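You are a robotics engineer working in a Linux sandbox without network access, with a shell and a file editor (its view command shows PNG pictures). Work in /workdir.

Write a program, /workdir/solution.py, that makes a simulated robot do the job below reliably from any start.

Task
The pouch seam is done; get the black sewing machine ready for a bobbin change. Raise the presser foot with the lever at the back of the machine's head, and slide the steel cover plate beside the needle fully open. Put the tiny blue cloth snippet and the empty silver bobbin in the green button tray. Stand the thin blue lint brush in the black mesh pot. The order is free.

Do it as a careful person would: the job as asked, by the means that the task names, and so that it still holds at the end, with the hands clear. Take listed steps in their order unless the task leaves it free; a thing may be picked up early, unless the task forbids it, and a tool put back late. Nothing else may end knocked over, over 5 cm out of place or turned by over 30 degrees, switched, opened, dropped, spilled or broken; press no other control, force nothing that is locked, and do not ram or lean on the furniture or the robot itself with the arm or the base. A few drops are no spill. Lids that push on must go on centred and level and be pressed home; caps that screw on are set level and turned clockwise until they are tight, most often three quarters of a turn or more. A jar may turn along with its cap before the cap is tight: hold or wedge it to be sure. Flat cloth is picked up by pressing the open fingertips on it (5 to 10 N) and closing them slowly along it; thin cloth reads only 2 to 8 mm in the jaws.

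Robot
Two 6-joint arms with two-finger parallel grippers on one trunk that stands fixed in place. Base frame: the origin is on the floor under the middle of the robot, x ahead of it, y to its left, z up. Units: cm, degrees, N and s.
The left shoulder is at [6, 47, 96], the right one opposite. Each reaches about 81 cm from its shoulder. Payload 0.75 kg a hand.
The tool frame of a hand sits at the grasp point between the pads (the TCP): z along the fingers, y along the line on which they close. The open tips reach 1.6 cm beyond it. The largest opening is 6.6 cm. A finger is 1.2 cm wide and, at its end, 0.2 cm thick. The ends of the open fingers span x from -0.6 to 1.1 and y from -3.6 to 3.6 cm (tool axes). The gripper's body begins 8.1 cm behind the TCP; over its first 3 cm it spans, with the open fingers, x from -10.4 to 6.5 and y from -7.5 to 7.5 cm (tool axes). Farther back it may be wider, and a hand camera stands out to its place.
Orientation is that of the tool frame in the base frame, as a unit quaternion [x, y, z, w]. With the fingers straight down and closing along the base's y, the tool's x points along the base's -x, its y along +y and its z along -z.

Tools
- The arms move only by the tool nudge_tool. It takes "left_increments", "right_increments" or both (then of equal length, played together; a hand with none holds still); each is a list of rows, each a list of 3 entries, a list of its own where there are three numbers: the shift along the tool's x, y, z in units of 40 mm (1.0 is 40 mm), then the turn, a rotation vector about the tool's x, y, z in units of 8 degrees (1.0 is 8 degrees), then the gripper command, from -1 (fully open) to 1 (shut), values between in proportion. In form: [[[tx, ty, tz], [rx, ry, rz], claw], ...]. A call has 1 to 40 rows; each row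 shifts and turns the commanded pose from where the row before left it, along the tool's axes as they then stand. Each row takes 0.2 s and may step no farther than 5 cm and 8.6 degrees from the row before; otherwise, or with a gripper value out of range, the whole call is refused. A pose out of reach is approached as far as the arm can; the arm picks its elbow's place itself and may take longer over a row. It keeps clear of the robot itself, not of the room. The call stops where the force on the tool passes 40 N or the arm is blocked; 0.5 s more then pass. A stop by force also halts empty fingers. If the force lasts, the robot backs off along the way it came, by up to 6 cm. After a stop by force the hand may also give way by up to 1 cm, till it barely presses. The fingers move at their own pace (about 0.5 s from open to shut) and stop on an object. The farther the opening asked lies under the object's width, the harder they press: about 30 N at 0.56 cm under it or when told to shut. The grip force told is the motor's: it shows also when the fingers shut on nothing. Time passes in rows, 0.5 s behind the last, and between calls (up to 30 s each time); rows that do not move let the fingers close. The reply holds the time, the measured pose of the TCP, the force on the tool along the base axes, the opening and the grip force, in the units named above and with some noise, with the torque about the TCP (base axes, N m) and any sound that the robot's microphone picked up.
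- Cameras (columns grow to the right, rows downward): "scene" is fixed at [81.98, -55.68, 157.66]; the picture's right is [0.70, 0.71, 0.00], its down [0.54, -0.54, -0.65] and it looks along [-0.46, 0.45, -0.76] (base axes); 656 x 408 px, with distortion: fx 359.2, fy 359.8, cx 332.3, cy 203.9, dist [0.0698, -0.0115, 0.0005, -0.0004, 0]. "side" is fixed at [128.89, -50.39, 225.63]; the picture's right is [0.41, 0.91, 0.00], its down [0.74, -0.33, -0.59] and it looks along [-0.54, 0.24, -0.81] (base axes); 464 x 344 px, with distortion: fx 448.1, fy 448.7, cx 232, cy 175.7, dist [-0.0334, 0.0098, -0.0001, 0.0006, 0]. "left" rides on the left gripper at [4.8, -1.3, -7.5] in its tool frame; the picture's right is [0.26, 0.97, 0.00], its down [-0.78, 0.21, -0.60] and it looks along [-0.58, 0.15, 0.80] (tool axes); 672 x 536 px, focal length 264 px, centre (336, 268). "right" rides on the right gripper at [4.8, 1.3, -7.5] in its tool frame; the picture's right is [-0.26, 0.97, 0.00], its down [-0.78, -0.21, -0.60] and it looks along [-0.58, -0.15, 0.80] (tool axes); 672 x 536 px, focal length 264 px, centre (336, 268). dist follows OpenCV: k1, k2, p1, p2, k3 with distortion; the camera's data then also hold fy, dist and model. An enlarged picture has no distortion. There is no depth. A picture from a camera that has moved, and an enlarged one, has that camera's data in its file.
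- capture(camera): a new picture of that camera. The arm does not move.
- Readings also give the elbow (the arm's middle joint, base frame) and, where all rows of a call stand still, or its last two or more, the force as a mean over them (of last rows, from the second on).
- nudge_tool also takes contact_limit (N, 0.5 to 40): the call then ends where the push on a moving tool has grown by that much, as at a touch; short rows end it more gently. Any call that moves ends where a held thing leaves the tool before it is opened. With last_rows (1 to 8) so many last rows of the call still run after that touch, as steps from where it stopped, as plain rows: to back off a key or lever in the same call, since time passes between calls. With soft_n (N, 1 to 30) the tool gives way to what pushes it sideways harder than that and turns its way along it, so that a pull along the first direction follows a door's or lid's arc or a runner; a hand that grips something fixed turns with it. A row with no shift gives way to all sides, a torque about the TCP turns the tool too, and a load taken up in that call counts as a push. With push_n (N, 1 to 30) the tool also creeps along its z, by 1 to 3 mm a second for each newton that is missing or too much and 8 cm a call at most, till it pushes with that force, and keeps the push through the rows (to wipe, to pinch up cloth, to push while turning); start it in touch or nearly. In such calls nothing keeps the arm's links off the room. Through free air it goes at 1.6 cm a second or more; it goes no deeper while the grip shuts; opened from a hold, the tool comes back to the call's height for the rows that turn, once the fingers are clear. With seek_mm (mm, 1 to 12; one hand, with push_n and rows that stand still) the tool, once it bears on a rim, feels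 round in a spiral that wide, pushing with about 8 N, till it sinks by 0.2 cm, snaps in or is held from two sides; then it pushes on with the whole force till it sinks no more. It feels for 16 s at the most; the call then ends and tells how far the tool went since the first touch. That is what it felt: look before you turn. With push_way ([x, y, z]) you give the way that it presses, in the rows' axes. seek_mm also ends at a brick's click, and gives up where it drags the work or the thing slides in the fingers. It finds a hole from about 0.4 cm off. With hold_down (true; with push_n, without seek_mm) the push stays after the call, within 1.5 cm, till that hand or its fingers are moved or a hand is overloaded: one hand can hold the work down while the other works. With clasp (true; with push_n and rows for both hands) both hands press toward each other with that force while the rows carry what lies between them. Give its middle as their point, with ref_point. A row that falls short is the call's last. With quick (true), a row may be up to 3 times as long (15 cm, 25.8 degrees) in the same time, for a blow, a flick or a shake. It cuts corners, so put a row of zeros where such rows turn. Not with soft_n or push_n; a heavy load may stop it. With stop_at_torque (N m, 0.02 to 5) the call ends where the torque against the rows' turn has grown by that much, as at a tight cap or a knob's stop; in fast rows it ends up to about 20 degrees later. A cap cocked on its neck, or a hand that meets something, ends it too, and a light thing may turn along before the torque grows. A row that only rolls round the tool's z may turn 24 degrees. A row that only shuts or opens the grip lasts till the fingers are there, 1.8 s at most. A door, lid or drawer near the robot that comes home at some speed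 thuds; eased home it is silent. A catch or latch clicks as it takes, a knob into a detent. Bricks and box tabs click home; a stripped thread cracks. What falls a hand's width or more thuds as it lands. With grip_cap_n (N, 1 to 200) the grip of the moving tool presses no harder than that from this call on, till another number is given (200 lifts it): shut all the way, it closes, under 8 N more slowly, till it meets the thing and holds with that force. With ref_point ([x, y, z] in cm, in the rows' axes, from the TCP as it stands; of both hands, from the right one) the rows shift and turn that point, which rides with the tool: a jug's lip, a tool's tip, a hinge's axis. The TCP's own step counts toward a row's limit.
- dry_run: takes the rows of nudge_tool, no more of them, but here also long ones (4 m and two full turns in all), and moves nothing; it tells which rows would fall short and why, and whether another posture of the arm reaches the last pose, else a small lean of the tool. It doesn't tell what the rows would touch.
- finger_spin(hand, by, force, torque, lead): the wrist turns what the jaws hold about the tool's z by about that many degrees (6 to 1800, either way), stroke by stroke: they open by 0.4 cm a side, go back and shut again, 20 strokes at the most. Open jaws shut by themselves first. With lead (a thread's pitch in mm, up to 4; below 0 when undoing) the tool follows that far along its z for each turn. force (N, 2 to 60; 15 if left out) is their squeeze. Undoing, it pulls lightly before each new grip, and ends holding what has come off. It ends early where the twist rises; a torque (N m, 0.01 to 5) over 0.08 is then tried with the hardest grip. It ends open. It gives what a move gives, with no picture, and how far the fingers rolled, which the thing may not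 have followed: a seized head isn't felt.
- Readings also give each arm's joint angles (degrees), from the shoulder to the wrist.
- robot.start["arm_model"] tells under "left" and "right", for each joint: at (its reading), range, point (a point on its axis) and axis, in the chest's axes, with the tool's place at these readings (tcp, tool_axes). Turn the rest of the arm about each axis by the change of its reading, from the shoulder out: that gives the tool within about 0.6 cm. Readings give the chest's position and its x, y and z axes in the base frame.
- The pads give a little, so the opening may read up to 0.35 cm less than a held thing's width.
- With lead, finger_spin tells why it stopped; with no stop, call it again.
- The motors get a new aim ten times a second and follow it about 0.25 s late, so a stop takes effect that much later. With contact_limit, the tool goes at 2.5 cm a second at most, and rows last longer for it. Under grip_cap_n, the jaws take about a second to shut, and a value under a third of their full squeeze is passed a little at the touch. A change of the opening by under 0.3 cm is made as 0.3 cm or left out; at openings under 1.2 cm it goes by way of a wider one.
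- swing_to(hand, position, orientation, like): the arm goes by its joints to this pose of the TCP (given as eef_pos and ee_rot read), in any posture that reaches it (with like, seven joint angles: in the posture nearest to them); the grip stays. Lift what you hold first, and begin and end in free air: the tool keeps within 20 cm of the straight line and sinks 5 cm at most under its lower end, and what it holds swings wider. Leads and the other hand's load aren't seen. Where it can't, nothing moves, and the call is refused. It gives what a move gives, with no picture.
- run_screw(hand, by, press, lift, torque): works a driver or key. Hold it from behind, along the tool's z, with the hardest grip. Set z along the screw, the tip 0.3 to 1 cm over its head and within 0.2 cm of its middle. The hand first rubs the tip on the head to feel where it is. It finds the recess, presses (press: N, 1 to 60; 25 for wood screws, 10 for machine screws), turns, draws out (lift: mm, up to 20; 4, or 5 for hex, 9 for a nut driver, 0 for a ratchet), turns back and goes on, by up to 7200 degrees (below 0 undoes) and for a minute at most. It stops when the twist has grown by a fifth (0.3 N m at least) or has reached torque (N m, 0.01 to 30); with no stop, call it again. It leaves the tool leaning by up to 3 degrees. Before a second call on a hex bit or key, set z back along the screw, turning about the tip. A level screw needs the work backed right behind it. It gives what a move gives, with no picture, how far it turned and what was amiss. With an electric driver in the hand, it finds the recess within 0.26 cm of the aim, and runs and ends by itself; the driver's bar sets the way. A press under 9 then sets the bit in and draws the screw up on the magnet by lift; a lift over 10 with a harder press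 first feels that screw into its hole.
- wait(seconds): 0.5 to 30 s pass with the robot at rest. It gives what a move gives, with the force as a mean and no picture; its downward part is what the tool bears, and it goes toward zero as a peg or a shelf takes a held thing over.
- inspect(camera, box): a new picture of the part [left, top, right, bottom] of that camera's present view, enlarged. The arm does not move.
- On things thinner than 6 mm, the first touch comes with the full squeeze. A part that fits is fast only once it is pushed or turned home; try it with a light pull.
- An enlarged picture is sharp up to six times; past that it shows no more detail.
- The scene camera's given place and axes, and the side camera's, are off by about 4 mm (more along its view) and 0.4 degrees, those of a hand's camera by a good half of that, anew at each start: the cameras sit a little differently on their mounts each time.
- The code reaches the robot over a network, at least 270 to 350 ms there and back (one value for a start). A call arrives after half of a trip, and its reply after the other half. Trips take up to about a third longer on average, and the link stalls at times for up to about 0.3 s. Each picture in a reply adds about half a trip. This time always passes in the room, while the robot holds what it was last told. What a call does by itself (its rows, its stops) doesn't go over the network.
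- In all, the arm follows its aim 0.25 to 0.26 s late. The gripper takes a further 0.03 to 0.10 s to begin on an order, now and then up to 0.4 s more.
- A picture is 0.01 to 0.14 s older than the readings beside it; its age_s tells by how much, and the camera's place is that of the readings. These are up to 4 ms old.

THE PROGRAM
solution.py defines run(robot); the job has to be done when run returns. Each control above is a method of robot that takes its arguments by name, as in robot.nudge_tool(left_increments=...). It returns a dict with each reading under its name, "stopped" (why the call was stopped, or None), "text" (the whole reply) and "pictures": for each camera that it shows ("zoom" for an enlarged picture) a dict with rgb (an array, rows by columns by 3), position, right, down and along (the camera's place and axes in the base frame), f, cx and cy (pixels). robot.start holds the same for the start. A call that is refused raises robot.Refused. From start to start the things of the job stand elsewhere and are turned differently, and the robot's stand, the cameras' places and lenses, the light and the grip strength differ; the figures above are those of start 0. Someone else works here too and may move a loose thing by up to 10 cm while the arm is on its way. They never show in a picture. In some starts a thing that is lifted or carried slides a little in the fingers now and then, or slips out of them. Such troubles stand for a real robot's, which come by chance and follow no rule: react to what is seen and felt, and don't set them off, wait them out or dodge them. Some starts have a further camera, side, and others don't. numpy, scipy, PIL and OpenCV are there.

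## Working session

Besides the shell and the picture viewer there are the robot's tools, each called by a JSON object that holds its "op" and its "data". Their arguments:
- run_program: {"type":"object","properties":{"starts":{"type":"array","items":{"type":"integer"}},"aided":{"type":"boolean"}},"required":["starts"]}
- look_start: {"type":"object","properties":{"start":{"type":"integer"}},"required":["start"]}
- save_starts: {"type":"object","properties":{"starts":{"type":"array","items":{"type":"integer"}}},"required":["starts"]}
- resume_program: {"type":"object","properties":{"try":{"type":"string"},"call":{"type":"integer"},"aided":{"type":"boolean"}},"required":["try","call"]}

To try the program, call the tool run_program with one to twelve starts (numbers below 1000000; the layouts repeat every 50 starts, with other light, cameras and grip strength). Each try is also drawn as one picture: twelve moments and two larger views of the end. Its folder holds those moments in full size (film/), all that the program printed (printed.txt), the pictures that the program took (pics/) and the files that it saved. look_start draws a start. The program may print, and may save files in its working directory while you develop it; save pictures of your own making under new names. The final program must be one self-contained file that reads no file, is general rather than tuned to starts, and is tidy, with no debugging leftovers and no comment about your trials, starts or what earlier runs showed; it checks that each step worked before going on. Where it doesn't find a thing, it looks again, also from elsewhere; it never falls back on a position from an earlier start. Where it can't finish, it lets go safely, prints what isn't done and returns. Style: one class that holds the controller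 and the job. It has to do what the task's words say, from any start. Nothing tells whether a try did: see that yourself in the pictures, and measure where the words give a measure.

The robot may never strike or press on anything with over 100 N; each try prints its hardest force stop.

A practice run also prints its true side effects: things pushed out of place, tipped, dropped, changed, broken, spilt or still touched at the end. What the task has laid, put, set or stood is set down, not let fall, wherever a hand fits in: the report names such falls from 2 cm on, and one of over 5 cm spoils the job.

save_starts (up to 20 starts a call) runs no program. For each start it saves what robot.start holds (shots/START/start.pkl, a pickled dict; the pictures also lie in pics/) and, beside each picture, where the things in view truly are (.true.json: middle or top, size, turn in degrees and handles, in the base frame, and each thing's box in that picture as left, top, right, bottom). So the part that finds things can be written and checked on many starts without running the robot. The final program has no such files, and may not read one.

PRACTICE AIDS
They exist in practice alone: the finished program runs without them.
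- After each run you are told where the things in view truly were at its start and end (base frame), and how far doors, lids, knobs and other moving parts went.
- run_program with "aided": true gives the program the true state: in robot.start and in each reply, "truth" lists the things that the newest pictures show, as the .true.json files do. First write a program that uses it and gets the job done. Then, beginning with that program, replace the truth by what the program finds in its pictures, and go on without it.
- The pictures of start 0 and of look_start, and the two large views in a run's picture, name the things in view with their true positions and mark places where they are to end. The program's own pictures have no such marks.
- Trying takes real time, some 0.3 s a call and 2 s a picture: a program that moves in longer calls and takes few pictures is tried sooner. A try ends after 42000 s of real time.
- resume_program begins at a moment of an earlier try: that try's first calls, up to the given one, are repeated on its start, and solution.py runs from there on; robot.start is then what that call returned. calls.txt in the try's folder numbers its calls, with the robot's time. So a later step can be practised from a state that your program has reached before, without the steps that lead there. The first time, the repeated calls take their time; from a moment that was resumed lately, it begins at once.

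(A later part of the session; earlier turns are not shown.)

```bash
cd /workdir && sed -n 560,1090p solution.py
```

```text
                spin = Rotation.from_matrix(miss[:3, :3]).as_rotvec(degrees=True)
                parts.append(weight @ np.r_[spin, self.carry(miss, centre) - centre])
            return np.concatenate(parts)

        arm.errors = least_squares(misfit, arm.errors, loss="soft_l1", f_scale=1.5, x_scale=ERROR_SPREAD,
                                   ftol=1e-4, max_nfev=25).x

    # ------------------------------------------------------ finding things

    def edges(self, view, grid, height):
        """Directions of the edges at this height, as doubled angles; a clear edge has length one."""
        flat = cv2.GaussianBlur(np.log(self.flatten(view, view.rgb, grid, height) + np.float32(10)), (0, 0), 0.8)
        field = ((cv2.Sobel(flat, -1, 0, 1) + 1j * cv2.Sobel(flat, -1, 1, 0)) ** 2).sum(axis=2)
        inside = cv2.erode(self.covered(view, grid, height).astype(np.uint8), np.ones((7, 7)))
        return field / (np.abs(field) + 0.6) * inside

    @staticmethod
    def outline_fit(field, grid, *lines):
        """For every cell, how well edges follow these lines (complex points) drawn round it."""
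        half = int(max(np.abs(line).max() for line in lines) / grid.cell) + 2
        kernel = np.zeros((2 * half + 1,) * 2, np.complex64)
        for line in lines:
            cells = np.rint(line / grid.cell) + half * (1 + 1j)
            np.add.at(kernel, (cells.real.astype(int), cells.imag.astype(int)),
                      -np.exp(2j * np.angle(np.gradient(line))))
        kernel /= sum(map(len, lines))
        return sum(cv2.filter2D(part(field).astype(np.float32), -1, part(kernel), borderType=cv2.BORDER_CONSTANT)
                   for part in (np.real, np.imag))

    @staticmethod
    def circle(radius):
        return radius * np.exp(2j * np.pi * np.arange(360) / 360)

    @staticmethod
    def peaks(score, grid, least, apart):
        """Places where a score stands out, the best first."""
        tops = np.argwhere((score > least) & (score >= cv2.dilate(score, np.ones((int(apart / grid.cell) | 1,) * 2))))
        return [(grid.low + cell * grid.cell, score[tuple(cell)])
                for cell in sorted(tops, key=lambda cell: -score[tuple(cell)])]

    def colours(self, view, points):
        """Logarithms of the colours at which a view shows these points."""
        pixels = self.project(view, points).reshape(1, -1, 2).astype(np.float32)
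        return np.log(cv2.remap(view.rgb, pixels, None, cv2.INTER_LINEAR)[0] + 4.0)

    def ring(self, view, place, radius, height):
        line = self.circle(radius)[::5]
        return self.colours(view, np.c_[place[0] + line.real, place[1] + line.imag, np.full(len(line), height)])

    @staticmethod
    def patches(mask, grid):
        """Place, direction and size of each patch of a mask."""
        found = []
        for contour in cv2.findContours(mask.astype(np.uint8), cv2.RETR_EXTERNAL, cv2.CHAIN_APPROX_NONE)[0]:
            middle, sides, angle = cv2.minAreaRect(contour[:, 0, ::-1].copy())
            found.append(SimpleNamespace(
                place=grid.low + np.array(middle) * grid.cell, yaw=angle + 90 * (sides[1] > sides[0]),
                length=(max(sides) + 1) * grid.cell, breadth=(min(sides) + 1) * grid.cell,
                area=(cv2.contourArea(contour) + len(contour) / 2) * grid.cell ** 2))
        return sorted(found, key=lambda patch: -patch.area)

    def footprint(self, view, grid, mask, height):
        """A mask of a view as seen from above, for things at this height over the table."""
        flat = self.flatten(view, mask.astype(np.float32), grid, TOP + height) > 0.5
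        return cv2.morphologyEx(flat.astype(np.uint8), cv2.MORPH_CLOSE, np.ones((3, 3)))

    def inside(self, place, name, half_sides):
        """Whether a place lies within a rectangle round a known thing."""
        if name not in self.things:
            return False
        thing = self.things[name]
        return bool((np.abs((place - thing.place) @ self.turn("z", thing.yaw)[:2, :2]) < half_sides).all())

    def frame(self, thing, height=0.0):
        return self.pose([*thing.place, height], self.turn("z", thing.yaw))

    def turned_fit(self, field, grid, outline, yaws):
        """The place and turn at which an outline of straight pieces fits the edges best."""
        lines = [np.linspace(start, end, int(abs(end - start) * 10)) for start, end in outline]
        best = SimpleNamespace(score=0.0)
        for yaw in yaws:
            score = self.outline_fit(field, grid, *(line * np.exp(1j * math.radians(yaw)) for line in lines))
            if score.max() > best.score:
                cell = np.array(np.unravel_index(score.argmax(), score.shape))
                best = SimpleNamespace(place=grid.low + cell * grid.cell, yaw=yaw, score=score.max())
        return best

    def see_machine(self, views):
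        """The middle of the shut cover plate, from the outline of the machine's bed."""
        grid = self.make_grid(*WORK_AREA, 0.1)
        field = sum(self.edges(view, grid, BED_TOP) for view in views)
        field /= np.maximum(sum(self.covered(view, grid, BED_TOP) for view in views), 1)
        machine = self.turned_fit(field, grid, BED_OUTLINE + PLATE_OUTLINE, range(-10, 11))
        return machine if machine.score > 0.28 else None

    def see_plate(self, view):
        """How far the cover plate stands open, from the edges across its track; None if they don't show."""
        cell = 0.05
        across, along = np.linspace(-2.7, 2.7, 19), np.arange(4.0, -9.5, -cell)
        track = self.carry(self.frame(self.things["machine"]), [[x, y, BED_TOP] for x in across for y in along])
        colours = cv2.GaussianBlur(self.colours(view, track).reshape(len(across), len(along), 3), (7, 1), 1.2)
        steps = np.quantile(np.linalg.norm(np.gradient(colours, axis=1), axis=2), 0.35, axis=0)
        edge = steps / (steps + 0.06)
        length = round(PLATE_LENGTH / cell)
        score, seam, front = max(
            (edge[[seam, front, front + length]].sum() - 2 * edge[front:][8:length - 8].max(), seam, front)
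            for seam in range(9, 24) for front in range(seam, seam + round(PLATE_TRAVEL / cell) + 6))
        weights = np.median(np.gradient(np.exp(colours).mean(axis=2), axis=1), axis=0) ** 2 + 1e-6
        seam, front = (np.average(near, weights=weights[near]) for near in np.add.outer([seam, front], range(-5, 6)))
        return (front - seam) * cell if score > 1.0 else None

    def see_tray(self, view, grid):
        red, green, blue = self.logs(view.rgb)
        teal = (green - red > 0.25) & (blue - red > 0.1) & (green - blue > -0.15) & (green > 3.0)
        sides = [((half - 4j) * 1j ** k, (half + 4j) * 1j ** k) for half in (TRAY_SIDE / 2, TRAY_SIDE / 2 - 0.25)
                 for k in range(4)]
        for patch in self.patches(self.footprint(view, grid, teal, TRAY_HEIGHT / 2), grid)[:2]:
            if patch.area > 12 and patch.breadth > 3:
                near = self.make_grid(patch.place - 10, patch.place + 10, 0.1)
                field = sum(self.edges(view, near, TOP + height) / 2
                            * cv2.dilate(self.footprint(view, near, teal, height), np.ones((5, 5)))
                            for height in (0.5, TRAY_HEIGHT))
                tray = self.turned_fit(field, near, sides, range(0, 90, 3))
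                if tray.score > 0.1:
                    return tray
        return None

    def see_pot(self, view, grid):
        rim = self.outline_fit(self.edges(view, grid, TOP + POT_HEIGHT), grid,
                               self.circle(POT_RADIUS), self.circle(POT_RADIUS - 0.3))
        foot = self.outline_fit(self.edges(view, grid, TOP + 0.3), grid, self.circle(POT_RADIUS))
        for place, score in self.peaks((rim + foot) / 2, grid, 0.33, 4):
            return SimpleNamespace(place=place, yaw=0.0, score=score)
        return None

    def blueness(self, rgb):
        """Where a picture is blue; less of it shows where the blue is overexposed."""
        red, green, blue = self.logs(rgb, 0.7)
        clipped = np.clip(2 * (blue - 5.46), 0, 0.16)
        return (blue - red > 0.45 - clipped) & (blue - green > 0.25 - clipped) & (blue > 3.4)

    def see_brush(self, view, grid):
        """The brush by its blue handle; its yaw points to the bristles."""
        blue = self.footprint(view, grid, self.blueness(view.rgb), BRUSH_HEIGHT / 2)
        thick = cv2.morphologyEx(blue, cv2.MORPH_OPEN, cv2.getStructuringElement(cv2.MORPH_ELLIPSE, (9, 9)))
        for handle in self.patches(thick, grid) + self.patches(blue, grid):
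            if abs(handle.length - HANDLE_LENGTH) > 0.9 or handle.breadth > 2.2 or self.behind_pot(view, handle.place):
                continue
            ends = []
            for yaw in (handle.yaw, handle.yaw + 180):
                way = self.turn("z", yaw)[:2, 0]
                places = [handle.place + (HANDLE_LENGTH / 2 + beyond) * way for beyond in (0.8, 2.6, 3.1)]
                ferrule, bristles = (self.ring(view, place, 0.3, TOP + 0.7).mean(axis=0) for place in places[:2])
                likeness = min(ferrule.mean() - bristles.mean(), 1) - 2 * np.ptp(ferrule) - np.ptp(bristles)
                if not self.shows(view, [*places[2], TOP + 0.7]):
                    likeness = -0.5
                ends.append(SimpleNamespace(place=handle.place + (BRUSH_LENGTH - HANDLE_LENGTH) / 2 * way, yaw=yaw,
                                            score=likeness))
            if abs(ends[0].score - ends[1].score) > 0.6:
                return max(ends, key=lambda end: end.score)
        return None

    def on_wood(self, view, place, radius):
        """Whether a view shows the table's top round a place."""
        red, green, blue = self.ring(view, place, radius, TOP).T
        whole = self.shows(view, [[place[0] + x, place[1] + y, TOP] for x in (-1.5, 1.5) for y in (-1.5, 1.5)])
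        return whole and ((red - blue > 0.08) & (red > green)).mean() > 0.45

    def see_snippet(self, view, grid):
        blue = self.footprint(view, grid, self.blueness(view.rgb), 0.2)
        if "brush" in self.things:
            half = np.array([[1, 1], [1, -1], [-1, -1], [-1, 1]]) * [BRUSH_LENGTH / 2 + 0.4, 0.95]
            corners = self.carry(self.frame(self.things["brush"]), np.c_[half, np.zeros(4)])[:, :2]
            cv2.fillConvexPoly(blue, np.rint((corners - grid.low) / grid.cell)[:, ::-1].astype(np.int32), 0)
        for patch in self.patches(blue, grid):
            if (patch.length < 4.2 and patch.breadth > 0.45 and 0.4 < patch.area < 3.6
                    and not self.inside(patch.place, "tray", TRAY_SIDE / 2) and self.on_wood(view, patch.place, 2.2)
                    and not self.behind_pot(view, patch.place)):
                return patch
        return None

    def behind_pot(self, view, place):
        """Whether the brush that stands in the pot may be what a view shows at a place."""
        if not self.pot_filled:
            return False
        ray = np.linspace([*place, TOP], view.pose[:3, 3], 200)
        ray = ray[ray[:, 2] < POT_FLOOR + BRUSH_LENGTH]
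        reach = np.maximum(POT_RADIUS, 0.6 * (ray[:, 2] - TOP))
        return bool((np.linalg.norm(ray[:, :2] - self.things["pot"].place, axis=1) < reach).any())

    def flanges(self, view, grid, height, least):
        """Places of discs with a hole in the middle, as big as a bobbin's."""
        field = self.edges(view, grid, height)
        score = np.minimum(self.outline_fit(field, grid, self.circle(BOBBIN_RADIUS)),
                           self.outline_fit(field, grid, self.circle(0.28)))
        return self.peaks(score, grid, least, 3.4)

    def see_bobbins(self, view, grid):
        """Bobbins on the table, each with the share of its side that shows thread; None if seen from straight above."""
        found = []
        for place, score in self.flanges(view, grid, TOP + BOBBIN_HEIGHT, 0.58):
            if self.inside(place, "tray", TRAY_SIDE / 2) or self.inside(place - [0, 15], "machine", [13, 19]):
                continue
            way = view.pose[:3, 3] - [*place, TOP]
            red, green, blue = self.colours(view, [
                [*(place + 0.8 * self.turn("z", self.heading(way) + aside)[:2, 0]), TOP + height]
                for aside in range(-50, 51, 10) for height in (0.2, 0.35, 0.5, 0.65)]).T
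            thread = ((red - green > 0.25) & (blue - green > 0.05)).mean()
            slanted = np.hypot(*way[:2]) > 0.4 * way[2]
            found.append(SimpleNamespace(place=place, yaw=0.0, score=score,
                                         thread=thread if slanted or thread > 0.2 else None))
        return found

    def see_tipped_bobbin(self, view, grid):
        """A bobbin on its side: a small clump of edges, grey in places, with bare wood all round."""
        edges = np.abs(self.edges(view, grid, TOP + BOBBIN_RADIUS)).astype(np.float32)
        offsets = np.hypot(*np.mgrid[-26:27, -26:27]) * grid.cell
        inner, outer = offsets < 1.2, (offsets > 1.9) & (offsets < 2.6)
        score = cv2.filter2D(edges, -1, inner / inner.sum() - 2 * outer / outer.sum(), borderType=cv2.BORDER_CONSTANT)
        wood = self.footprint(view, grid, self.woodiness(view.rgb), 0.5).astype(np.float32)
        score *= cv2.filter2D(wood, -1, outer / outer.sum(), borderType=cv2.BORDER_CONSTANT) > 0.93
        for place, _ in self.peaks(score, grid, 0.4, 4):
            red, _, blue = np.vstack([self.ring(view, place, radius, TOP + BOBBIN_RADIUS) for radius in (0.2, 0.6)]).T
            taken = any(self.inside(place, name, 2.5) for name in ("pot", "wound bobbin", "snippet"))
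            at_machine = self.inside(place - [0, 15], "machine", [15, 25])
            if (np.abs(red - blue) < 0.3).mean() > 0.2 and not (taken or at_machine):
                return SimpleNamespace(place=place, yaw=0.0)
        return None

    def in_tray(self, name):
        """Whether the newest view of the tray shows the bobbin, or blue cloth that an earlier one lacks."""
        if name in self.things or name not in self.tray_before:
            return False
        tray, before = self.things["tray"], self.tray_before[name]
        grid, old_grid = (self.make_grid(seen.place - 7, seen.place + 7, 0.1) for seen in (tray, before))
        if name == "bobbin":
            places = [place for height in (0.6, 1.2)
                      for place, _ in self.flanges(tray.view, grid, BUTTON_TOP + height, 0.55)]
        else:
            blue, old = (self.footprint(view, cells, self.blueness(view.rgb), BUTTON_TOP - TOP)[:140, :140]
                         for view, cells in ((tray.view, grid), (before.view, old_grid)))
            new = blue > cv2.dilate(old, np.ones((7, 7)))
            places = [patch.place for patch in self.patches(new, grid) if patch.area > 0.2]
        return any(self.inside(place, "tray", TRAY_SIDE / 2 - 0.4) for place in places)

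    def has_gained(self, tray, before):
        """Whether a view of the tray shows a thing of the bobbin's size, however it lies, that an earlier one lacks."""
< truncated lines 248-250 >
...lat in flats)
        new -= np.median(new - old, axis=(0, 1))
        slack = np.ones((5, 5))
        changed = np.maximum(new - cv2.dilate(old, slack), cv2.erode(old, slack) - new).max(axis=2) > 0.25
        return any(patch.area > 1 and self.inside(patch.place, "tray", TRAY_SIDE / 2 - 0.4)
                   for patch in self.patches(changed, grids[0]))

    def in_pot(self, views):
        """Whether the views agree on a blue handle that rises from the pot's floor to its rim."""
        square = itertools.product(np.arange(-3.6, 3.7, 0.4), repeat=2)
        disc = np.array([cell for cell in square if math.hypot(*cell) < 3.7])
        rise = np.linspace(0.1, 0.95, 10)[:, None, None, None]
        places = self.things["pot"].place + (1 - rise) * disc[:, None] + rise * disc[None]
        lines = np.concatenate([places, np.broadcast_to(POT_FLOOR + rise * 8.5, places[..., :1].shape)], axis=-1)
        shares = []
        for view in views:
            slack = int(view.lens[0, 0] / np.linalg.norm(view.pose[:3, 3] - lines[5, 0, 0])) | 1
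            blue = cv2.dilate(self.blueness(view.rgb).astype(np.uint8), np.ones((slack, slack)))
            pixels = self.project(view, lines).reshape(len(rise) * len(disc), -1, 2).astype(np.float32)
            shares.append(cv2.remap(blue, pixels, None, cv2.INTER_NEAREST).reshape(len(rise), -1).mean(axis=0))
        return np.min(shares, axis=0).max() >= 0.6

    def note(self, view):
        """Takes in the loose things that a view shows, and gives their names."""
        if view is None:
            return set()
        front = self.things["machine"].place[1] + 9
        grid, seen = self.make_grid(WORK_AREA[0], [WORK_AREA[1, 0], front], 0.1), set()

        def record(name, thing):
            if thing is None:
                return
            thing.view, known = view, self.things.get(name)
            distant = view.read is not None and np.linalg.norm(view.pose[:3, 3] - [*thing.place, TOP]) > 38
            clear = name != "tray" or (thing.score > CLEAR_FIT and not distant)
            same = known is not None and np.linalg.norm(thing.place - known.place) < 1.2
            if known is None or (clear and (view.read is not None or not same)):
                self.things[name] = thing
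            if known is None or clear or same:
                seen.add(name)

        record("tray", self.see_tray(view, grid))
        record("pot", self.see_pot(view, grid))
        if self.held is not None:
            return seen
        record("brush", self.see_brush(view, grid))
        record("snippet", self.see_snippet(view, grid))
        bobbins = self.see_bobbins(view, grid)
        for bobbin in bobbins:
            if (bobbin.thread or 0) > 0.2:
                record("wound bobbin", bobbin)
                if self.inside(bobbin.place, "bobbin", 1.3):
                    del self.things["bobbin"]
        empty = [bobbin for bobbin in bobbins
                 if (bobbin.thread or 0) <= 0.2 and not self.inside(bobbin.place, "wound bobbin", 1.3)]
        if not empty and "bobbin" in self.tray_before:
            record("bobbin", self.see_tipped_bobbin(view, grid))
        record("bobbin", min(empty, default=None, key=lambda bobbin: (
            not self.inside(bobbin.place, "bobbin", 1.3), bobbin.thread is None)))
        return seen

    # ------------------------------------------------------------ planning

    def hand_points(self, arm, opening):
        """Points that fill the hand's shape, in its tool frame."""
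        half, cube = opening / 2, arm.mount[1, 3]
        parts = [((-8.1, -3.4, 3.4, -7.8, 7.8), (-12, -3.4, 3.4, -7.8, 7.8)),
                 ((-12, -3.6, 3.6, -3.6, 3.6), (-23, -3.6, 3.6, -3.6, 3.6)),
                 ((-8, -10.6, -5, -2.6, 2.6), (-14.5, -10.6, -5, -2.6, 2.6)),
                 ((-7.1, 4.2, 6, cube - 1, cube + 1), (-9, 4.2, 6.6, cube - 1, cube + 1))]
        for side in (1, -1):
            cuts = [(z, low, high, side * half, side * (half + thick))
                    for z, low, high, thick in ((1.6, -0.45, 0.9, 0.25), (-4, -2.5, 2.9, 2.6), (-8, -3, 3, 4))]
            parts += zip(cuts, cuts[1:])
        points = []
        for front, back in parts:
            for z, x0, x1, y0, y1 in np.linspace(front, back, 8 if front[0] > 0 else 4):
                spacing = 1.0 if z > -8.5 else 2.4
                points += itertools.product(np.linspace(x0, x1, 2 + int((x1 - x0) / spacing)),
                                            np.linspace(y0, y1, 2 + int(abs(y1 - y0) / spacing)), [z])
        return np.array(points)

    def solids(self, but=()):
        """What stands about, as upright shapes: frame, half sides, rounding, top, and whether hollow."""
        solids = [(np.eye(4), (20, 62), 0, 83.5, False), (self.pose([0, -82, 0]), (200, 20), 0, 300, False)]
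        for name, thing in self.things.items():
            if name not in but:
                shapes = SHAPES["filled pot" if name == "pot" and self.pot_filled else name]
                solids += [(self.frame(thing) @ self.pose([*middle, 0]), *shape) for middle, *shape in shapes]
        return solids

    def clearance(self, pose, points, solids):
        """The least distance of a hand's points from the solids and, but for the fingertips, from the table."""
        places = self.carry(pose, points)
        least = places[points[:, 2] < -2, 2].min(initial=np.inf) - TOP
        for frame, half, rounding, top, hollow in solids:
            beyond = np.abs((places[:, :2] - frame[:2, 3]) @ frame[:2, :2]) - half
            aside = np.hypot(*np.maximum(beyond, 0).T) + np.minimum(beyond.max(axis=1), 0) - rounding
            if hollow:
                aside = np.abs(aside + 0.15) - 0.15
            above = places[:, 2] - top
            gaps = np.hypot(np.maximum(aside, 0), np.maximum(above, 0)) + np.minimum(np.maximum(aside, above), 0)
            least = min(least, gaps.min())
        return least

    def strain(self, arm, *poses):
        """How awkward these poses are for the arm; endless if one can't be held well."""
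        worst = 0.0
        for pose in poses:
            span = np.linalg.norm(pose[:3, 3] - arm.palm * pose[:3, 2] - arm.shoulder)
            if not 21 < span < self.longest_span:
                return math.inf
            joints = self.motor_joints(arm, pose)
            room = np.minimum(joints - arm.limits[:, 0], arm.limits[:, 1] - joints).min()
            if min(room - 5, joints[4] - 16, 140 - abs(joints[3])) < 0:
                return math.inf
            worst = max(worst, max(0, span - 53) ** 2 / 16 + max(0, 1 - room / 20) + max(0, 2 - joints[4] / 15)
                        + (joints[3] / 140) ** 2 / 2 + (joints[5] / 175) ** 2 / 4)
        return worst

    @staticmethod
    def option(cost, pose, *further, **details):
        """A way to do something: its cost, its tool pose, and the further poses that it takes."""
        return SimpleNamespace(cost=cost, pose=pose, poses=[pose, *further], **details)

    def best(self, arm, options, points, solids, least, ample=2.0):
        """The cheapest option that the arm holds well with room to spare; None if there is none."""
        for option in options:
            option.cost += self.strain(arm, *option.poses, self.shifted(option.pose, [0, 0, 3]))
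        choice, lowest = None, math.inf
        for option in sorted(options, key=lambda option: option.cost):
            if option.cost >= lowest:
                break
            option.room = min(self.clearance(pose, points, solids) for pose in option.poses)
            option.cost += 2.5 * max(0, ample - option.room) ** 2
            if option.room >= least and option.cost < lowest:
                choice, lowest = option, option.cost
        return choice

    def crossing(self, arm, start, goal):
        """Poses from one to another, evenly in the joints and in height."""
        first, last = self.motor_joints(arm, start), self.motor_joints(arm, goal)
        count = 1 + int(max(np.abs(last - first).max() / 6, np.linalg.norm(goal[:3, 3] - start[:3, 3]) / 2))
        path = []
        for share in np.linspace(0, 1, count + 1):
            pose = self.true_pose(arm, self.links(arm, first + share * (last - first))[2])
            pose[2, 3] = start[2, 3] + share * (goal[2, 3] - start[2, 3])
            path.append(pose)
        return path[:-1] + [goal]

    def route(self, arm, start, goal, points, solids):
        """The lowest way up, across and down that keeps well clear of everything."""
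        def raised(pose):
            lifts = [self.shifted(pose, [0, 0, lift]) for lift in (0, 1.5, 3, 5, 8, 12, 17, 24)]
            return [lifted for lifted in lifts if self.clearance(lifted, points, solids) > 2]

        def within(pose):
            return np.linalg.norm(pose[:3, 3] - arm.palm * pose[:3, 2] - arm.shoulder) < self.longest_span + 1

        ends = [(first, last) for first in filter(within, raised(start)) for last in filter(within, raised(goal))]
        ends.sort(key=lambda pair: pair[0][2, 3] + pair[1][2, 3] + abs(pair[0][2, 3] - pair[1][2, 3]) / 4)
        for first, last in ends:
            path = self.crossing(arm, first, last)
            if all(within(pose) and self.clearance(pose, points, solids) > 1.8 for pose in path):
                return path
        return None

    def outline(self, arm, opening):
        """Points of a hand and of what it holds."""
        points = self.hand_points(arm, opening)
        return points if self.held is None or arm is self.left else np.r_[points, self.held.points]

    def travel(self, arm, goal):
        """Brings the hand to a pose by a way that keeps clear of everything; False if it didn't get there."""
        points, start = self.outline(arm, max(arm.opening, self.width(arm))), self.where(arm)
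        solids = [solid for solid in self.solids() + [(np.eye(4), (200, 200), 0, TOP, False)]
                  if self.clearance(self.shifted(start, [0, 0, 40]), points, [solid]) > 2]
        paths = [self.route(arm, start, goal, points, solids)]
        if paths[0] is None:
            way = self.stance(*WAYPOINT[arm.name])
            paths = [self.route(arm, *leg, points, solids) for leg in ((start, way), (way, goal))]
        if any(path is None for path in paths):
            return False
        for path in paths:
            if not (self.settle(arm, path[0], within=0.5, step=2.0, tries=3)
                    and self.glide(arm, *path[1:], step=3.5 if self.held is None else 2.0)):
                return False
        arrived = self.settle(arm, goal, within=0.5, step=1.5, tries=3)
        arm.excess[:] = 0
        return arrived

    def stance(self, place, *angles):
        return self.pose(place, self.pointing(*angles))

    def bearing(self, arm, place):
        return self.heading(np.subtract(place[:2], arm.shoulder[:2]))

    # ------------------------------------------------------ looking around

    def park(self, arm):
        """Takes a hand out of the way, and out of the scene camera's view."""
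        stances = [self.stance(*WAYPOINT[arm.name]), self.stance(*PARKED[arm.name])]
        for _ in range(3):
            if self.distance(arm, stances[1]) < 4:
                break
            if "machine" not in self.things or self.travel(arm, stances[0]):
                self.swing(arm, *stances)
            else:
                self.settle(arm, self.where(arm) @ self.pose([0, 0, -4]), within=0.8)

    def take_turn(self, arm):
        """Leaves the room over the table to one arm."""
        self.park(self.left if arm is self.right else self.right)

    def look_closely(self, camera, point, radius):
        """An enlarged view of the room round a point."""
        plain = self.plain_view(camera)
        size = np.array(plain.rgb.shape[1::-1])
        across = 2 * radius * plain.lens[0, 0] / np.linalg.norm(point - plain.pose[:3, 3])
        tile = size * np.clip(across / size[1], 1 / 6, 1)
        corner = np.clip(self.project(plain, point) - tile / 2, 0, size - tile)
        return self.shoot(camera, [*corner, *(corner + tile)])

    def hand_view(self, arm):
        view = self.shoot(arm.name)
        self.locate(view)
        return view

    def survey(self, shift):
        """Maps the table, and finds the true places of the hands, the machine and the loose things."""
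        views = [self.overview()]
        self.map_detail, self.map_valid = self.grain(views[0], self.grid)
        for arm in (self.left, self.right):
            self.swing(arm, self.stance(*WAYPOINT[arm.name]))
            for stance in OUTLOOKS[arm.name]:
                self.swing(arm, self.shifted(self.stance(*stance), shift))
                views.append(self.hand_view(arm))
            self.park(arm)
        for view in views[1:]:
            view.pose = self.camera_pose(self.arms[view.camera], view.read)
        machine = self.see_machine(views)
        if machine is None or min(len(arm.fixes) for arm in self.arms.values()) < 3:
            return False
        self.things["machine"] = machine
        self.note(views[0])
        return True

    def outlook(self, arm, target, heading):
        """The best pose from which a hand sees a point from close by, looking about this way."""
        options = [self.option((swerve / 50) ** 2 + abs(lean - 15) / 30 + (far - 15) / 6,
                               self.stance(target, heading + swerve, lean) @ self.pose([-1, 0, -far]), arm=arm)
                   for swerve in range(-75, 76, 25) for lean in (15, 25, 35, 45) for far in (15, 21)]
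        sight = np.linspace(arm.mount[:3, 3], [1, 0, 9], 12)
        return self.best(arm, options, np.r_[self.outline(arm, FULL_OPENING), sight], self.solids(), 2.0)

    def view_from(self, arm, pose):
        """A hand's view from a pose; None if it can't get there."""
        self.take_turn(arm)
        if self.held is None:
            arm.opening = FULL_OPENING
        return self.hand_view(arm) if self.travel(arm, pose) else None

    def look_at(self, name, aside=0):
        """A close view of a thing's last place; None if there is none to be had."""
        target = np.array([*self.things[name].place, TOP + (7 if name == "pot" else 1)])
        choice = self.outlook(self.right, target, self.bearing(self.right, target) + aside)
        return choice and self.view_from(self.right, choice.pose)

    def overview(self):
        """The scene camera's view of the table, with both hands out of its way."""
        self.park(self.left)
        self.park(self.right)
        return self.mosaic("scene")

    def search(self, name):
        """Looks over the whole table until a thing turns up."""
        return name in self.note(self.overview()) or any(
            name in self.note(self.view_from(self.right, self.stance(*stance))) for stance in SWEEP)

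    def find(self, name):
        """A thing as it lies now, from close by or else from two searches; None if it is nowhere to be seen."""
        for aside in (0, 50, -50, 0, 50):
```

```bash
cd /workdir && sed -n 1090,1400p solution.py
```

```text
        for aside in (0, 50, -50, 0, 50):
            known = self.things.get(name)
            close = known is not None and name in self.note(self.look_at(name, aside))
            if aside > 0 and not close:
                continue
            if not (close or self.search(name)):
                return None
            if known is not None and (close or aside < 0) and np.linalg.norm(self.things[name].place - known.place) < 4:
                return self.things[name]
        return None

    def has_moved(self, name):
        """Whether a thing has left its place or another has come near; None if the cameras don't show it."""
        before = {known: thing.place for known, thing in self.things.items()}
        seen = self.note(self.look_closely("scene", np.array([*before[name], TOP + 3]), 18))
        seen |= self.note(self.shoot("right"))
        if name not in self.things or np.linalg.norm(self.things[name].place - before[name]) > 1.2:
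            return True
        for known, thing in self.things.items():
            shift = np.linalg.norm(thing.place - before.get(known, thing.place))
            if shift > 2.5 and self.inside(thing.place, name, 18):
                return True
        return False if name in seen else None

    # --------------------------------------------------------- the machine

    def at_machine(self, place, axes, point):
        """The tool pose that puts a point of the hand at a place of the machine."""
        return self.frame(self.things["machine"]) @ self.pose(place, axes) @ self.pose(-point)

    def lever_pose(self, angle):
        paddle = LEVER_PIVOT + self.turn("y", angle) @ (LEVER_PADDLE - LEVER_PIVOT)
        return self.at_machine(paddle, self.pointing(0, 55), PAD)

    def lever_angle(self):
        """The lever's angle, if its paddle is between the left pads."""
        pads = self.carry(np.linalg.inv(self.frame(self.things["machine"])) @ self.where(self.left), PAD)
        now, down = pads - LEVER_PIVOT, LEVER_PADDLE - LEVER_PIVOT
        return self.heading([-now[2], -now[0]]) - self.heading([-down[2], -down[0]])

    def pinch_lever(self, angle):
        """Closes the left fingers where the paddle is at this angle; True if it is there."""
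        arm, grip = self.left, self.lever_pose(angle)
        self.settle(arm, grip @ self.pose([0, 0, -4]), within=0.3)
        self.settle(arm, grip)
        return 0.8 < self.jaws(arm, 0) < 1.5

    def leave_lever(self):
        self.ease_off(self.left)
        self.jaws(self.left, 3.0)
        self.glide(self.left, self.where(self.left) @ self.pose([0, 0, -4.5]))

    def swing_lever(self):
        """Draws the pinched paddle along its arc until it meets its stop."""
        for _ in range(18):
            angle = self.lever_angle()
            step = 12 if angle < LEVER_SWING - 22 else 5
            self.glide(self.left, self.lever_pose(angle + step / 2), self.lever_pose(angle + step), step=0.5)
            stalled = angle > LEVER_SWING - 8 and self.lever_angle() < angle + 2
            pressed = self.lever_angle() > LEVER_SWING - 3 and np.linalg.norm(self.reading["left_force"]) > 30
            if stalled or pressed or self.width(self.left) < 0.4:
                break

    def raise_foot(self):
        arm = self.left
        self.take_turn(arm)
        arm.opening = 3.0
        if not self.travel(arm, self.lever_pose(40) @ self.pose([0, 0, -7])):
            return False
        for angle in (0, 0, 25, 50):
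            if self.pinch_lever(angle):
                self.swing_lever()
                self.leave_lever()
                if self.pinch_lever(LEVER_SWING):
                    self.leave_lever()
                    return True
            self.leave_lever()
        return False

    def plate_travel(self):
        """How far the cover plate stands open; None if no hand can see it."""
        target = self.carry(self.frame(self.things["machine"]), [0, -2.5, BED_TOP])
        for heading in (40, 90, 0):
            choices = [self.outlook(arm, target, heading) for arm in self.arms.values()]
            choice = min(filter(None, choices), key=lambda choice: choice.cost, default=None)
            view = choice and self.view_from(choice.arm, choice.pose)
            travel = view and self.see_plate(view)
            if travel is not None:
                return travel
        return None

    def plate_touch(self, arm, along, like=None):
        """The best pose with a shut fingertip on the plate's track, turned little against another."""
        options = []
        for angles in itertools.product(range(-10, 111, 10), range(10, 46, 5), range(-180, 180, 15)):
            axes = self.pointing(*angles)
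            cost = angles[1] / 90 if like is None else 2 * np.sum((axes - like[:3, :3]) ** 2)
            if cost < 2:
                corner = TIP - [TIP_HALF * np.sign(axes[2, 0]), 0, 0]
                options.append(self.option(cost, self.at_machine([0.6, along, BED_TOP], axes, corner)))
        return self.best(arm, options, self.hand_points(arm, 0), self.solids(), 0.5, 2.5)

    def plate_stroke(self, travel):
        """With which arm and between which poses to draw the plate out, or part of the way where room is short."""
        start, rest = min(-1.6, 1.6 - travel), PLATE_TRAVEL - travel + 1.0
        strokes = []
        for arm in self.arms.values():
            first = self.plate_touch(arm, start)
            for length, cost in ((rest, 0), (min(rest, 3.4), 2)):
                last = first and self.plate_touch(arm, start - length, first.pose)
                if last is not None:
                    cost += first.cost + last.cost
                    strokes.append(self.option(cost, first.pose, last.pose, arm=arm, length=length))
        return min(strokes, key=lambda stroke: stroke.cost, default=None)

    def press_down(self, arm, force):
        return {"push_n": force, "push_way": (-self.read_pose(arm)[2, :3]).tolist()}

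    def lift_off(self, arm):
        """Raises pressed fingertips on a slant, or the unbending arm would drag the plate toward its shoulder."""
        here = self.where(arm)
        outward = self.turn("z", self.bearing(arm, here[:3, 3]))[:, 0]
        self.glide(arm, self.shifted(here, 1.8 * outward + [0, -0.7, 5.0]), step=0.5)

    def draw_plate(self, stroke, force):
        """Presses the shut fingertips on the plate and draws them along its track."""
        arm, (first, last) = stroke.arm, stroke.poses
        self.take_turn(arm)
        arm.opening = 0
        if not self.travel(arm, self.shifted(self.between(first, last, 2.5 / stroke.length), [0, 0, 3.5])):
            return
        if self.settle(arm, self.shifted(first, [0, 0, 1.0]), within=0.2):
            self.settle(arm, self.shifted(first, [0, 0, 0.1]), within=0.15, tries=2)
            self.jaws(arm, *[0] * 6, **self.press_down(arm, force))
            for share in (0.3, 0.6, 0.9, 1, 1, 1):
                goal = self.between(first, last, share)
                goal[2, 3] = self.where(arm)[2, 3]
                if self.distance(arm, goal) > 0.3 and not self.glide(arm, goal, step=0.3, **self.press_down(arm, force)):
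                    break
            self.lift_off(arm)
        self.settle(arm, self.shifted(self.where(arm), [0, 0, 3]), within=0.6)

    def open_plate(self):
        """Draws the plate out until it is seen at the end of its track, or comes no farther just short of it."""
        force = 12
        for _ in range(5):
            before = self.plate_travel() if self.plate_open is None else self.plate_open
            stroke = None if before is None else self.plate_stroke(before)
            if stroke is None:
                break
            self.plate_open = None
            self.draw_plate(stroke, force)
            self.plate_open = travel = self.plate_travel()
            if travel is None:
                break
            if travel > PLATE_TRAVEL - 0.12 or min(before, travel) > NEARLY_OPEN:
                return True
            if travel < min(before + stroke.length - 1, NEARLY_OPEN - 0.2):
                force = min(force + 6, 28)
        return False

    # ------------------------------------------------- taking and carrying

    def grip_pose(self, place, axes, level, opening=0.0, point=PINCH):
        """The tool pose with a point of the jaws over a place and its lowest fingertip at a level."""
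        pose = self.pose([*place, 0], axes) @ self.pose(-point)
        lowest = TIP - np.sign(axes[2]) * [TIP_HALF, opening / 2, 0]
        return self.shifted(pose, [0, 0, level - self.carry(pose, lowest)[2]])

    def best_grip(self, name, options, least=-0.1):
        """The best of these grips that keeps out of the tray; those like one that has missed count as worse."""
        for option in options:
            option.cost += sum(np.all(np.less(self.gap(option.pose, pose), (2, 12))) for pose in self.missed)
        solids = [(*shape, False) for *shape, _ in self.solids(but=[name])]
        return self.best(self.right, options, self.hand_points(self.right, OPENING[name]), solids, least, 1.5)

    def holds(self, name):
        low, high = HELD_WIDTH[name]
        return low < self.width(self.right) < high

    def has_lost(self):
        """Whether what was held is surely gone; thin cloth may still hang in jaws that read as shut."""
        return self.held.name != "snippet" and not self.holds(self.held.name)

    def lower_to(self, pose):
        """Brings the right hand straight down to a pose; False if something is in the way."""
        return (self.settle(self.right, self.shifted(pose, [0, 0, 1.5]), within=0.15)
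                and self.settle(self.right, pose, within=0.15, tries=3))

    @staticmethod
    def cloth_point(axes):
        """The point of the fingertips to set on cloth: their middle, or nearer their low corners if they lean."""
        return TIP - [np.clip(2 * axes[2, 0], -0.5, 0.5), 0, 0]

    def cloth_miss(self):
        """The level shift that would bring the pressed fingertips onto the cloth that shows between them."""
        view, pose = self.shoot("right"), self.where(self.right)
        point = self.carry(pose, self.cloth_point(pose))
        point[2] = self.carry(pose, TIP)[2] - TIP_HALF * abs(pose[2, 0]) + 0.1
        across, steps = np.cross(pose[:3, 1], [0, 0, 1]), np.linspace(-1.2, 1.2, 49)
        pixels = self.project(view, [[point + step * across + along * pose[:3, 1] for step in steps]
                                     for along in np.linspace(-0.7, 0.7, 8)])
        blue = cv2.remap(self.blueness(view.rgb).astype(np.float32), pixels.astype(np.float32), None, cv2.INTER_LINEAR)
        return across * (blue * steps).sum() / max(blue.sum(), 20)

    def pinch_cloth(self):
        """Presses the fingertips on the snippet, anew if they came down on its edge, and draws them together."""
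        arm = self.right
        for tries_left in (2, 1, 0):
            self.jaws(arm, *[arm.opening] * 5, **self.press_down(arm, 5))
            miss = self.cloth_miss()
            if np.linalg.norm(miss) < max(0.22, 0.55 - abs(self.where(arm)[2, 0])) or not tries_left:
                break
            pose = self.shifted(self.where(arm), miss - [0, 0, 0.05])
            self.settle(arm, self.shifted(self.where(arm), [0, 0, 4]), within=0.8)
            self.lower_to(pose)
        self.jaws(arm, *np.linspace(arm.opening, 0, 8), 0, 0, 0, grip_cap_n=CLOTH_SQUEEZE, **self.press_down(arm, 5))

    def pick(self, name, grip, points):
        """Takes a thing and lifts it; False if it has been moved meanwhile or doesn't come along."""
        arm, place = self.right, self.things[name].place
        arm.opening = OPENING[name]
        for height in (POT_HEIGHT + 2, 4):
            arrived = self.travel(arm, self.shifted(grip.pose, [0, 0, height]))
            if self.has_moved(name):
                return False
        pose = self.shifted(grip.pose, [*(self.things[name].place - place), 0])
        self.missed.append(pose)
        if not (arrived and self.lower_to(pose)):
            self.ease_off(arm)
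            self.settle(arm, self.shifted(self.where(arm), [0, 0, 6]), within=0.8)
            self.note(self.overview())
            return False
        if name == "bobbin":
            self.jaws(arm, *BOBBIN_CLOSING)
        if name == "snippet":
            self.pinch_cloth()
        else:
            self.jaws(arm, 0)
        if self.holds(name):
            self.held = SimpleNamespace(name=name, points=points, origin=pose)
            self.settle(arm, self.shifted(pose, [0, 0, 3]), within=0.8, step=0.6)
        if self.held is None or self.has_lost():
            self.release(name)
            return False
        self.missed.clear()
        del self.things[name]
        return True

    def release(self, name, backward=False):
        """Opens the fingers and draws them away, upward or along their own line."""
        arm, self.held = self.right, None
        self.ease_off(arm)
        if name == "snippet":
            self.jaws(arm, 0, 0, 0, grip_cap_n=CLOTH_SQUEEZE / 2)
            self.jaws(arm, *np.repeat([0.55, 0.9, 1.3], 3))
        self.jaws(arm, OPENING[name] - 0.4, grip_cap_n=FULL_SQUEEZE)
        here = self.where(arm)
        self.settle(arm, here @ self.pose([0, 0, -RETREAT]) if backward else self.shifted(here, [0, 0, 4]), within=0.8)

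    def put_back(self):
        """Sets what is held down where it was taken."""
        arm, held = self.right, self.held
        if not self.has_lost():
            self.travel(arm, self.shifted(held.origin, [0, 0, 3]))
            self.settle(arm, self.shifted(held.origin, [0, 0, 0.2]), within=0.2)
        self.release(held.name)

    def deliver(self, vessel, plan, height):
        """Lowers what is held into a vessel, by the spot that a plan gives; None if that fails."""
        arm, checked = self.right, False
        for _ in range(5):
            spot = plan()
            if spot is None:
                break
            above = self.shifted(spot.pose, [0, 0, height])
            arrived = self.travel(arm, above)
            if self.has_lost():
                break
            moved = self.has_moved(vessel)
            if moved is None and not checked:
                checked = self.find(vessel) is not None
                if not checked:
                    break
            elif arrived and not moved:
                self.settle(arm, spot.pose, within=0.25, step=1.0, tries=3)
                if self.distance(arm, spot.pose) < 1.6 and not self.has_moved(vessel):
                    return spot
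                self.settle(arm, above, within=0.6)
        self.put_back()
        return None

    # ------------------------------------------------------------ the tray

    def tray_spot(self, name, up=None):
        """How to hold the hand to set a thing down in the tray, if it may be with this way in the hand up."""
        arm, tray = self.right, self.things["tray"]
        options = []
        for cell in np.ndindex(5, 5):
            offset = self.turn("z", tray.yaw)[:2, :2] @ (np.array(cell) - 2) * 1.1
            place = tray.place + offset
            colours = np.concatenate([self.ring(tray.view, place, radius, BUTTON_TOP) for radius in (0.5, 1.0)])
            cost = colours.std(axis=0).mean() if name == "bobbin" else 0
            cost += np.sum(offset ** 2) / 12
            cost += 3 * sum(np.linalg.norm(offset - other) < 2.2 for other in self.tray_spots)
            for swerve, lean, drop in itertools.product((0, -20, 20), range(0, 61, 10), (0.4, 1.0, 1.5)):
                axes = self.pointing(self.bearing(arm, place) + swerve, lean)
                tipping = 0 if up is None else 7 * np.linalg.norm(axes[2] - up)
                options.append(self.option(cost + lean / 45 + 2 * drop + tipping,
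                                           self.grip_pose(place, axes, BUTTON_TOP + drop), offset=offset))
        return self.best(arm, options, self.hand_points(arm, 3.0), self.solids(but=[name]), 0.2, 1.5)
```

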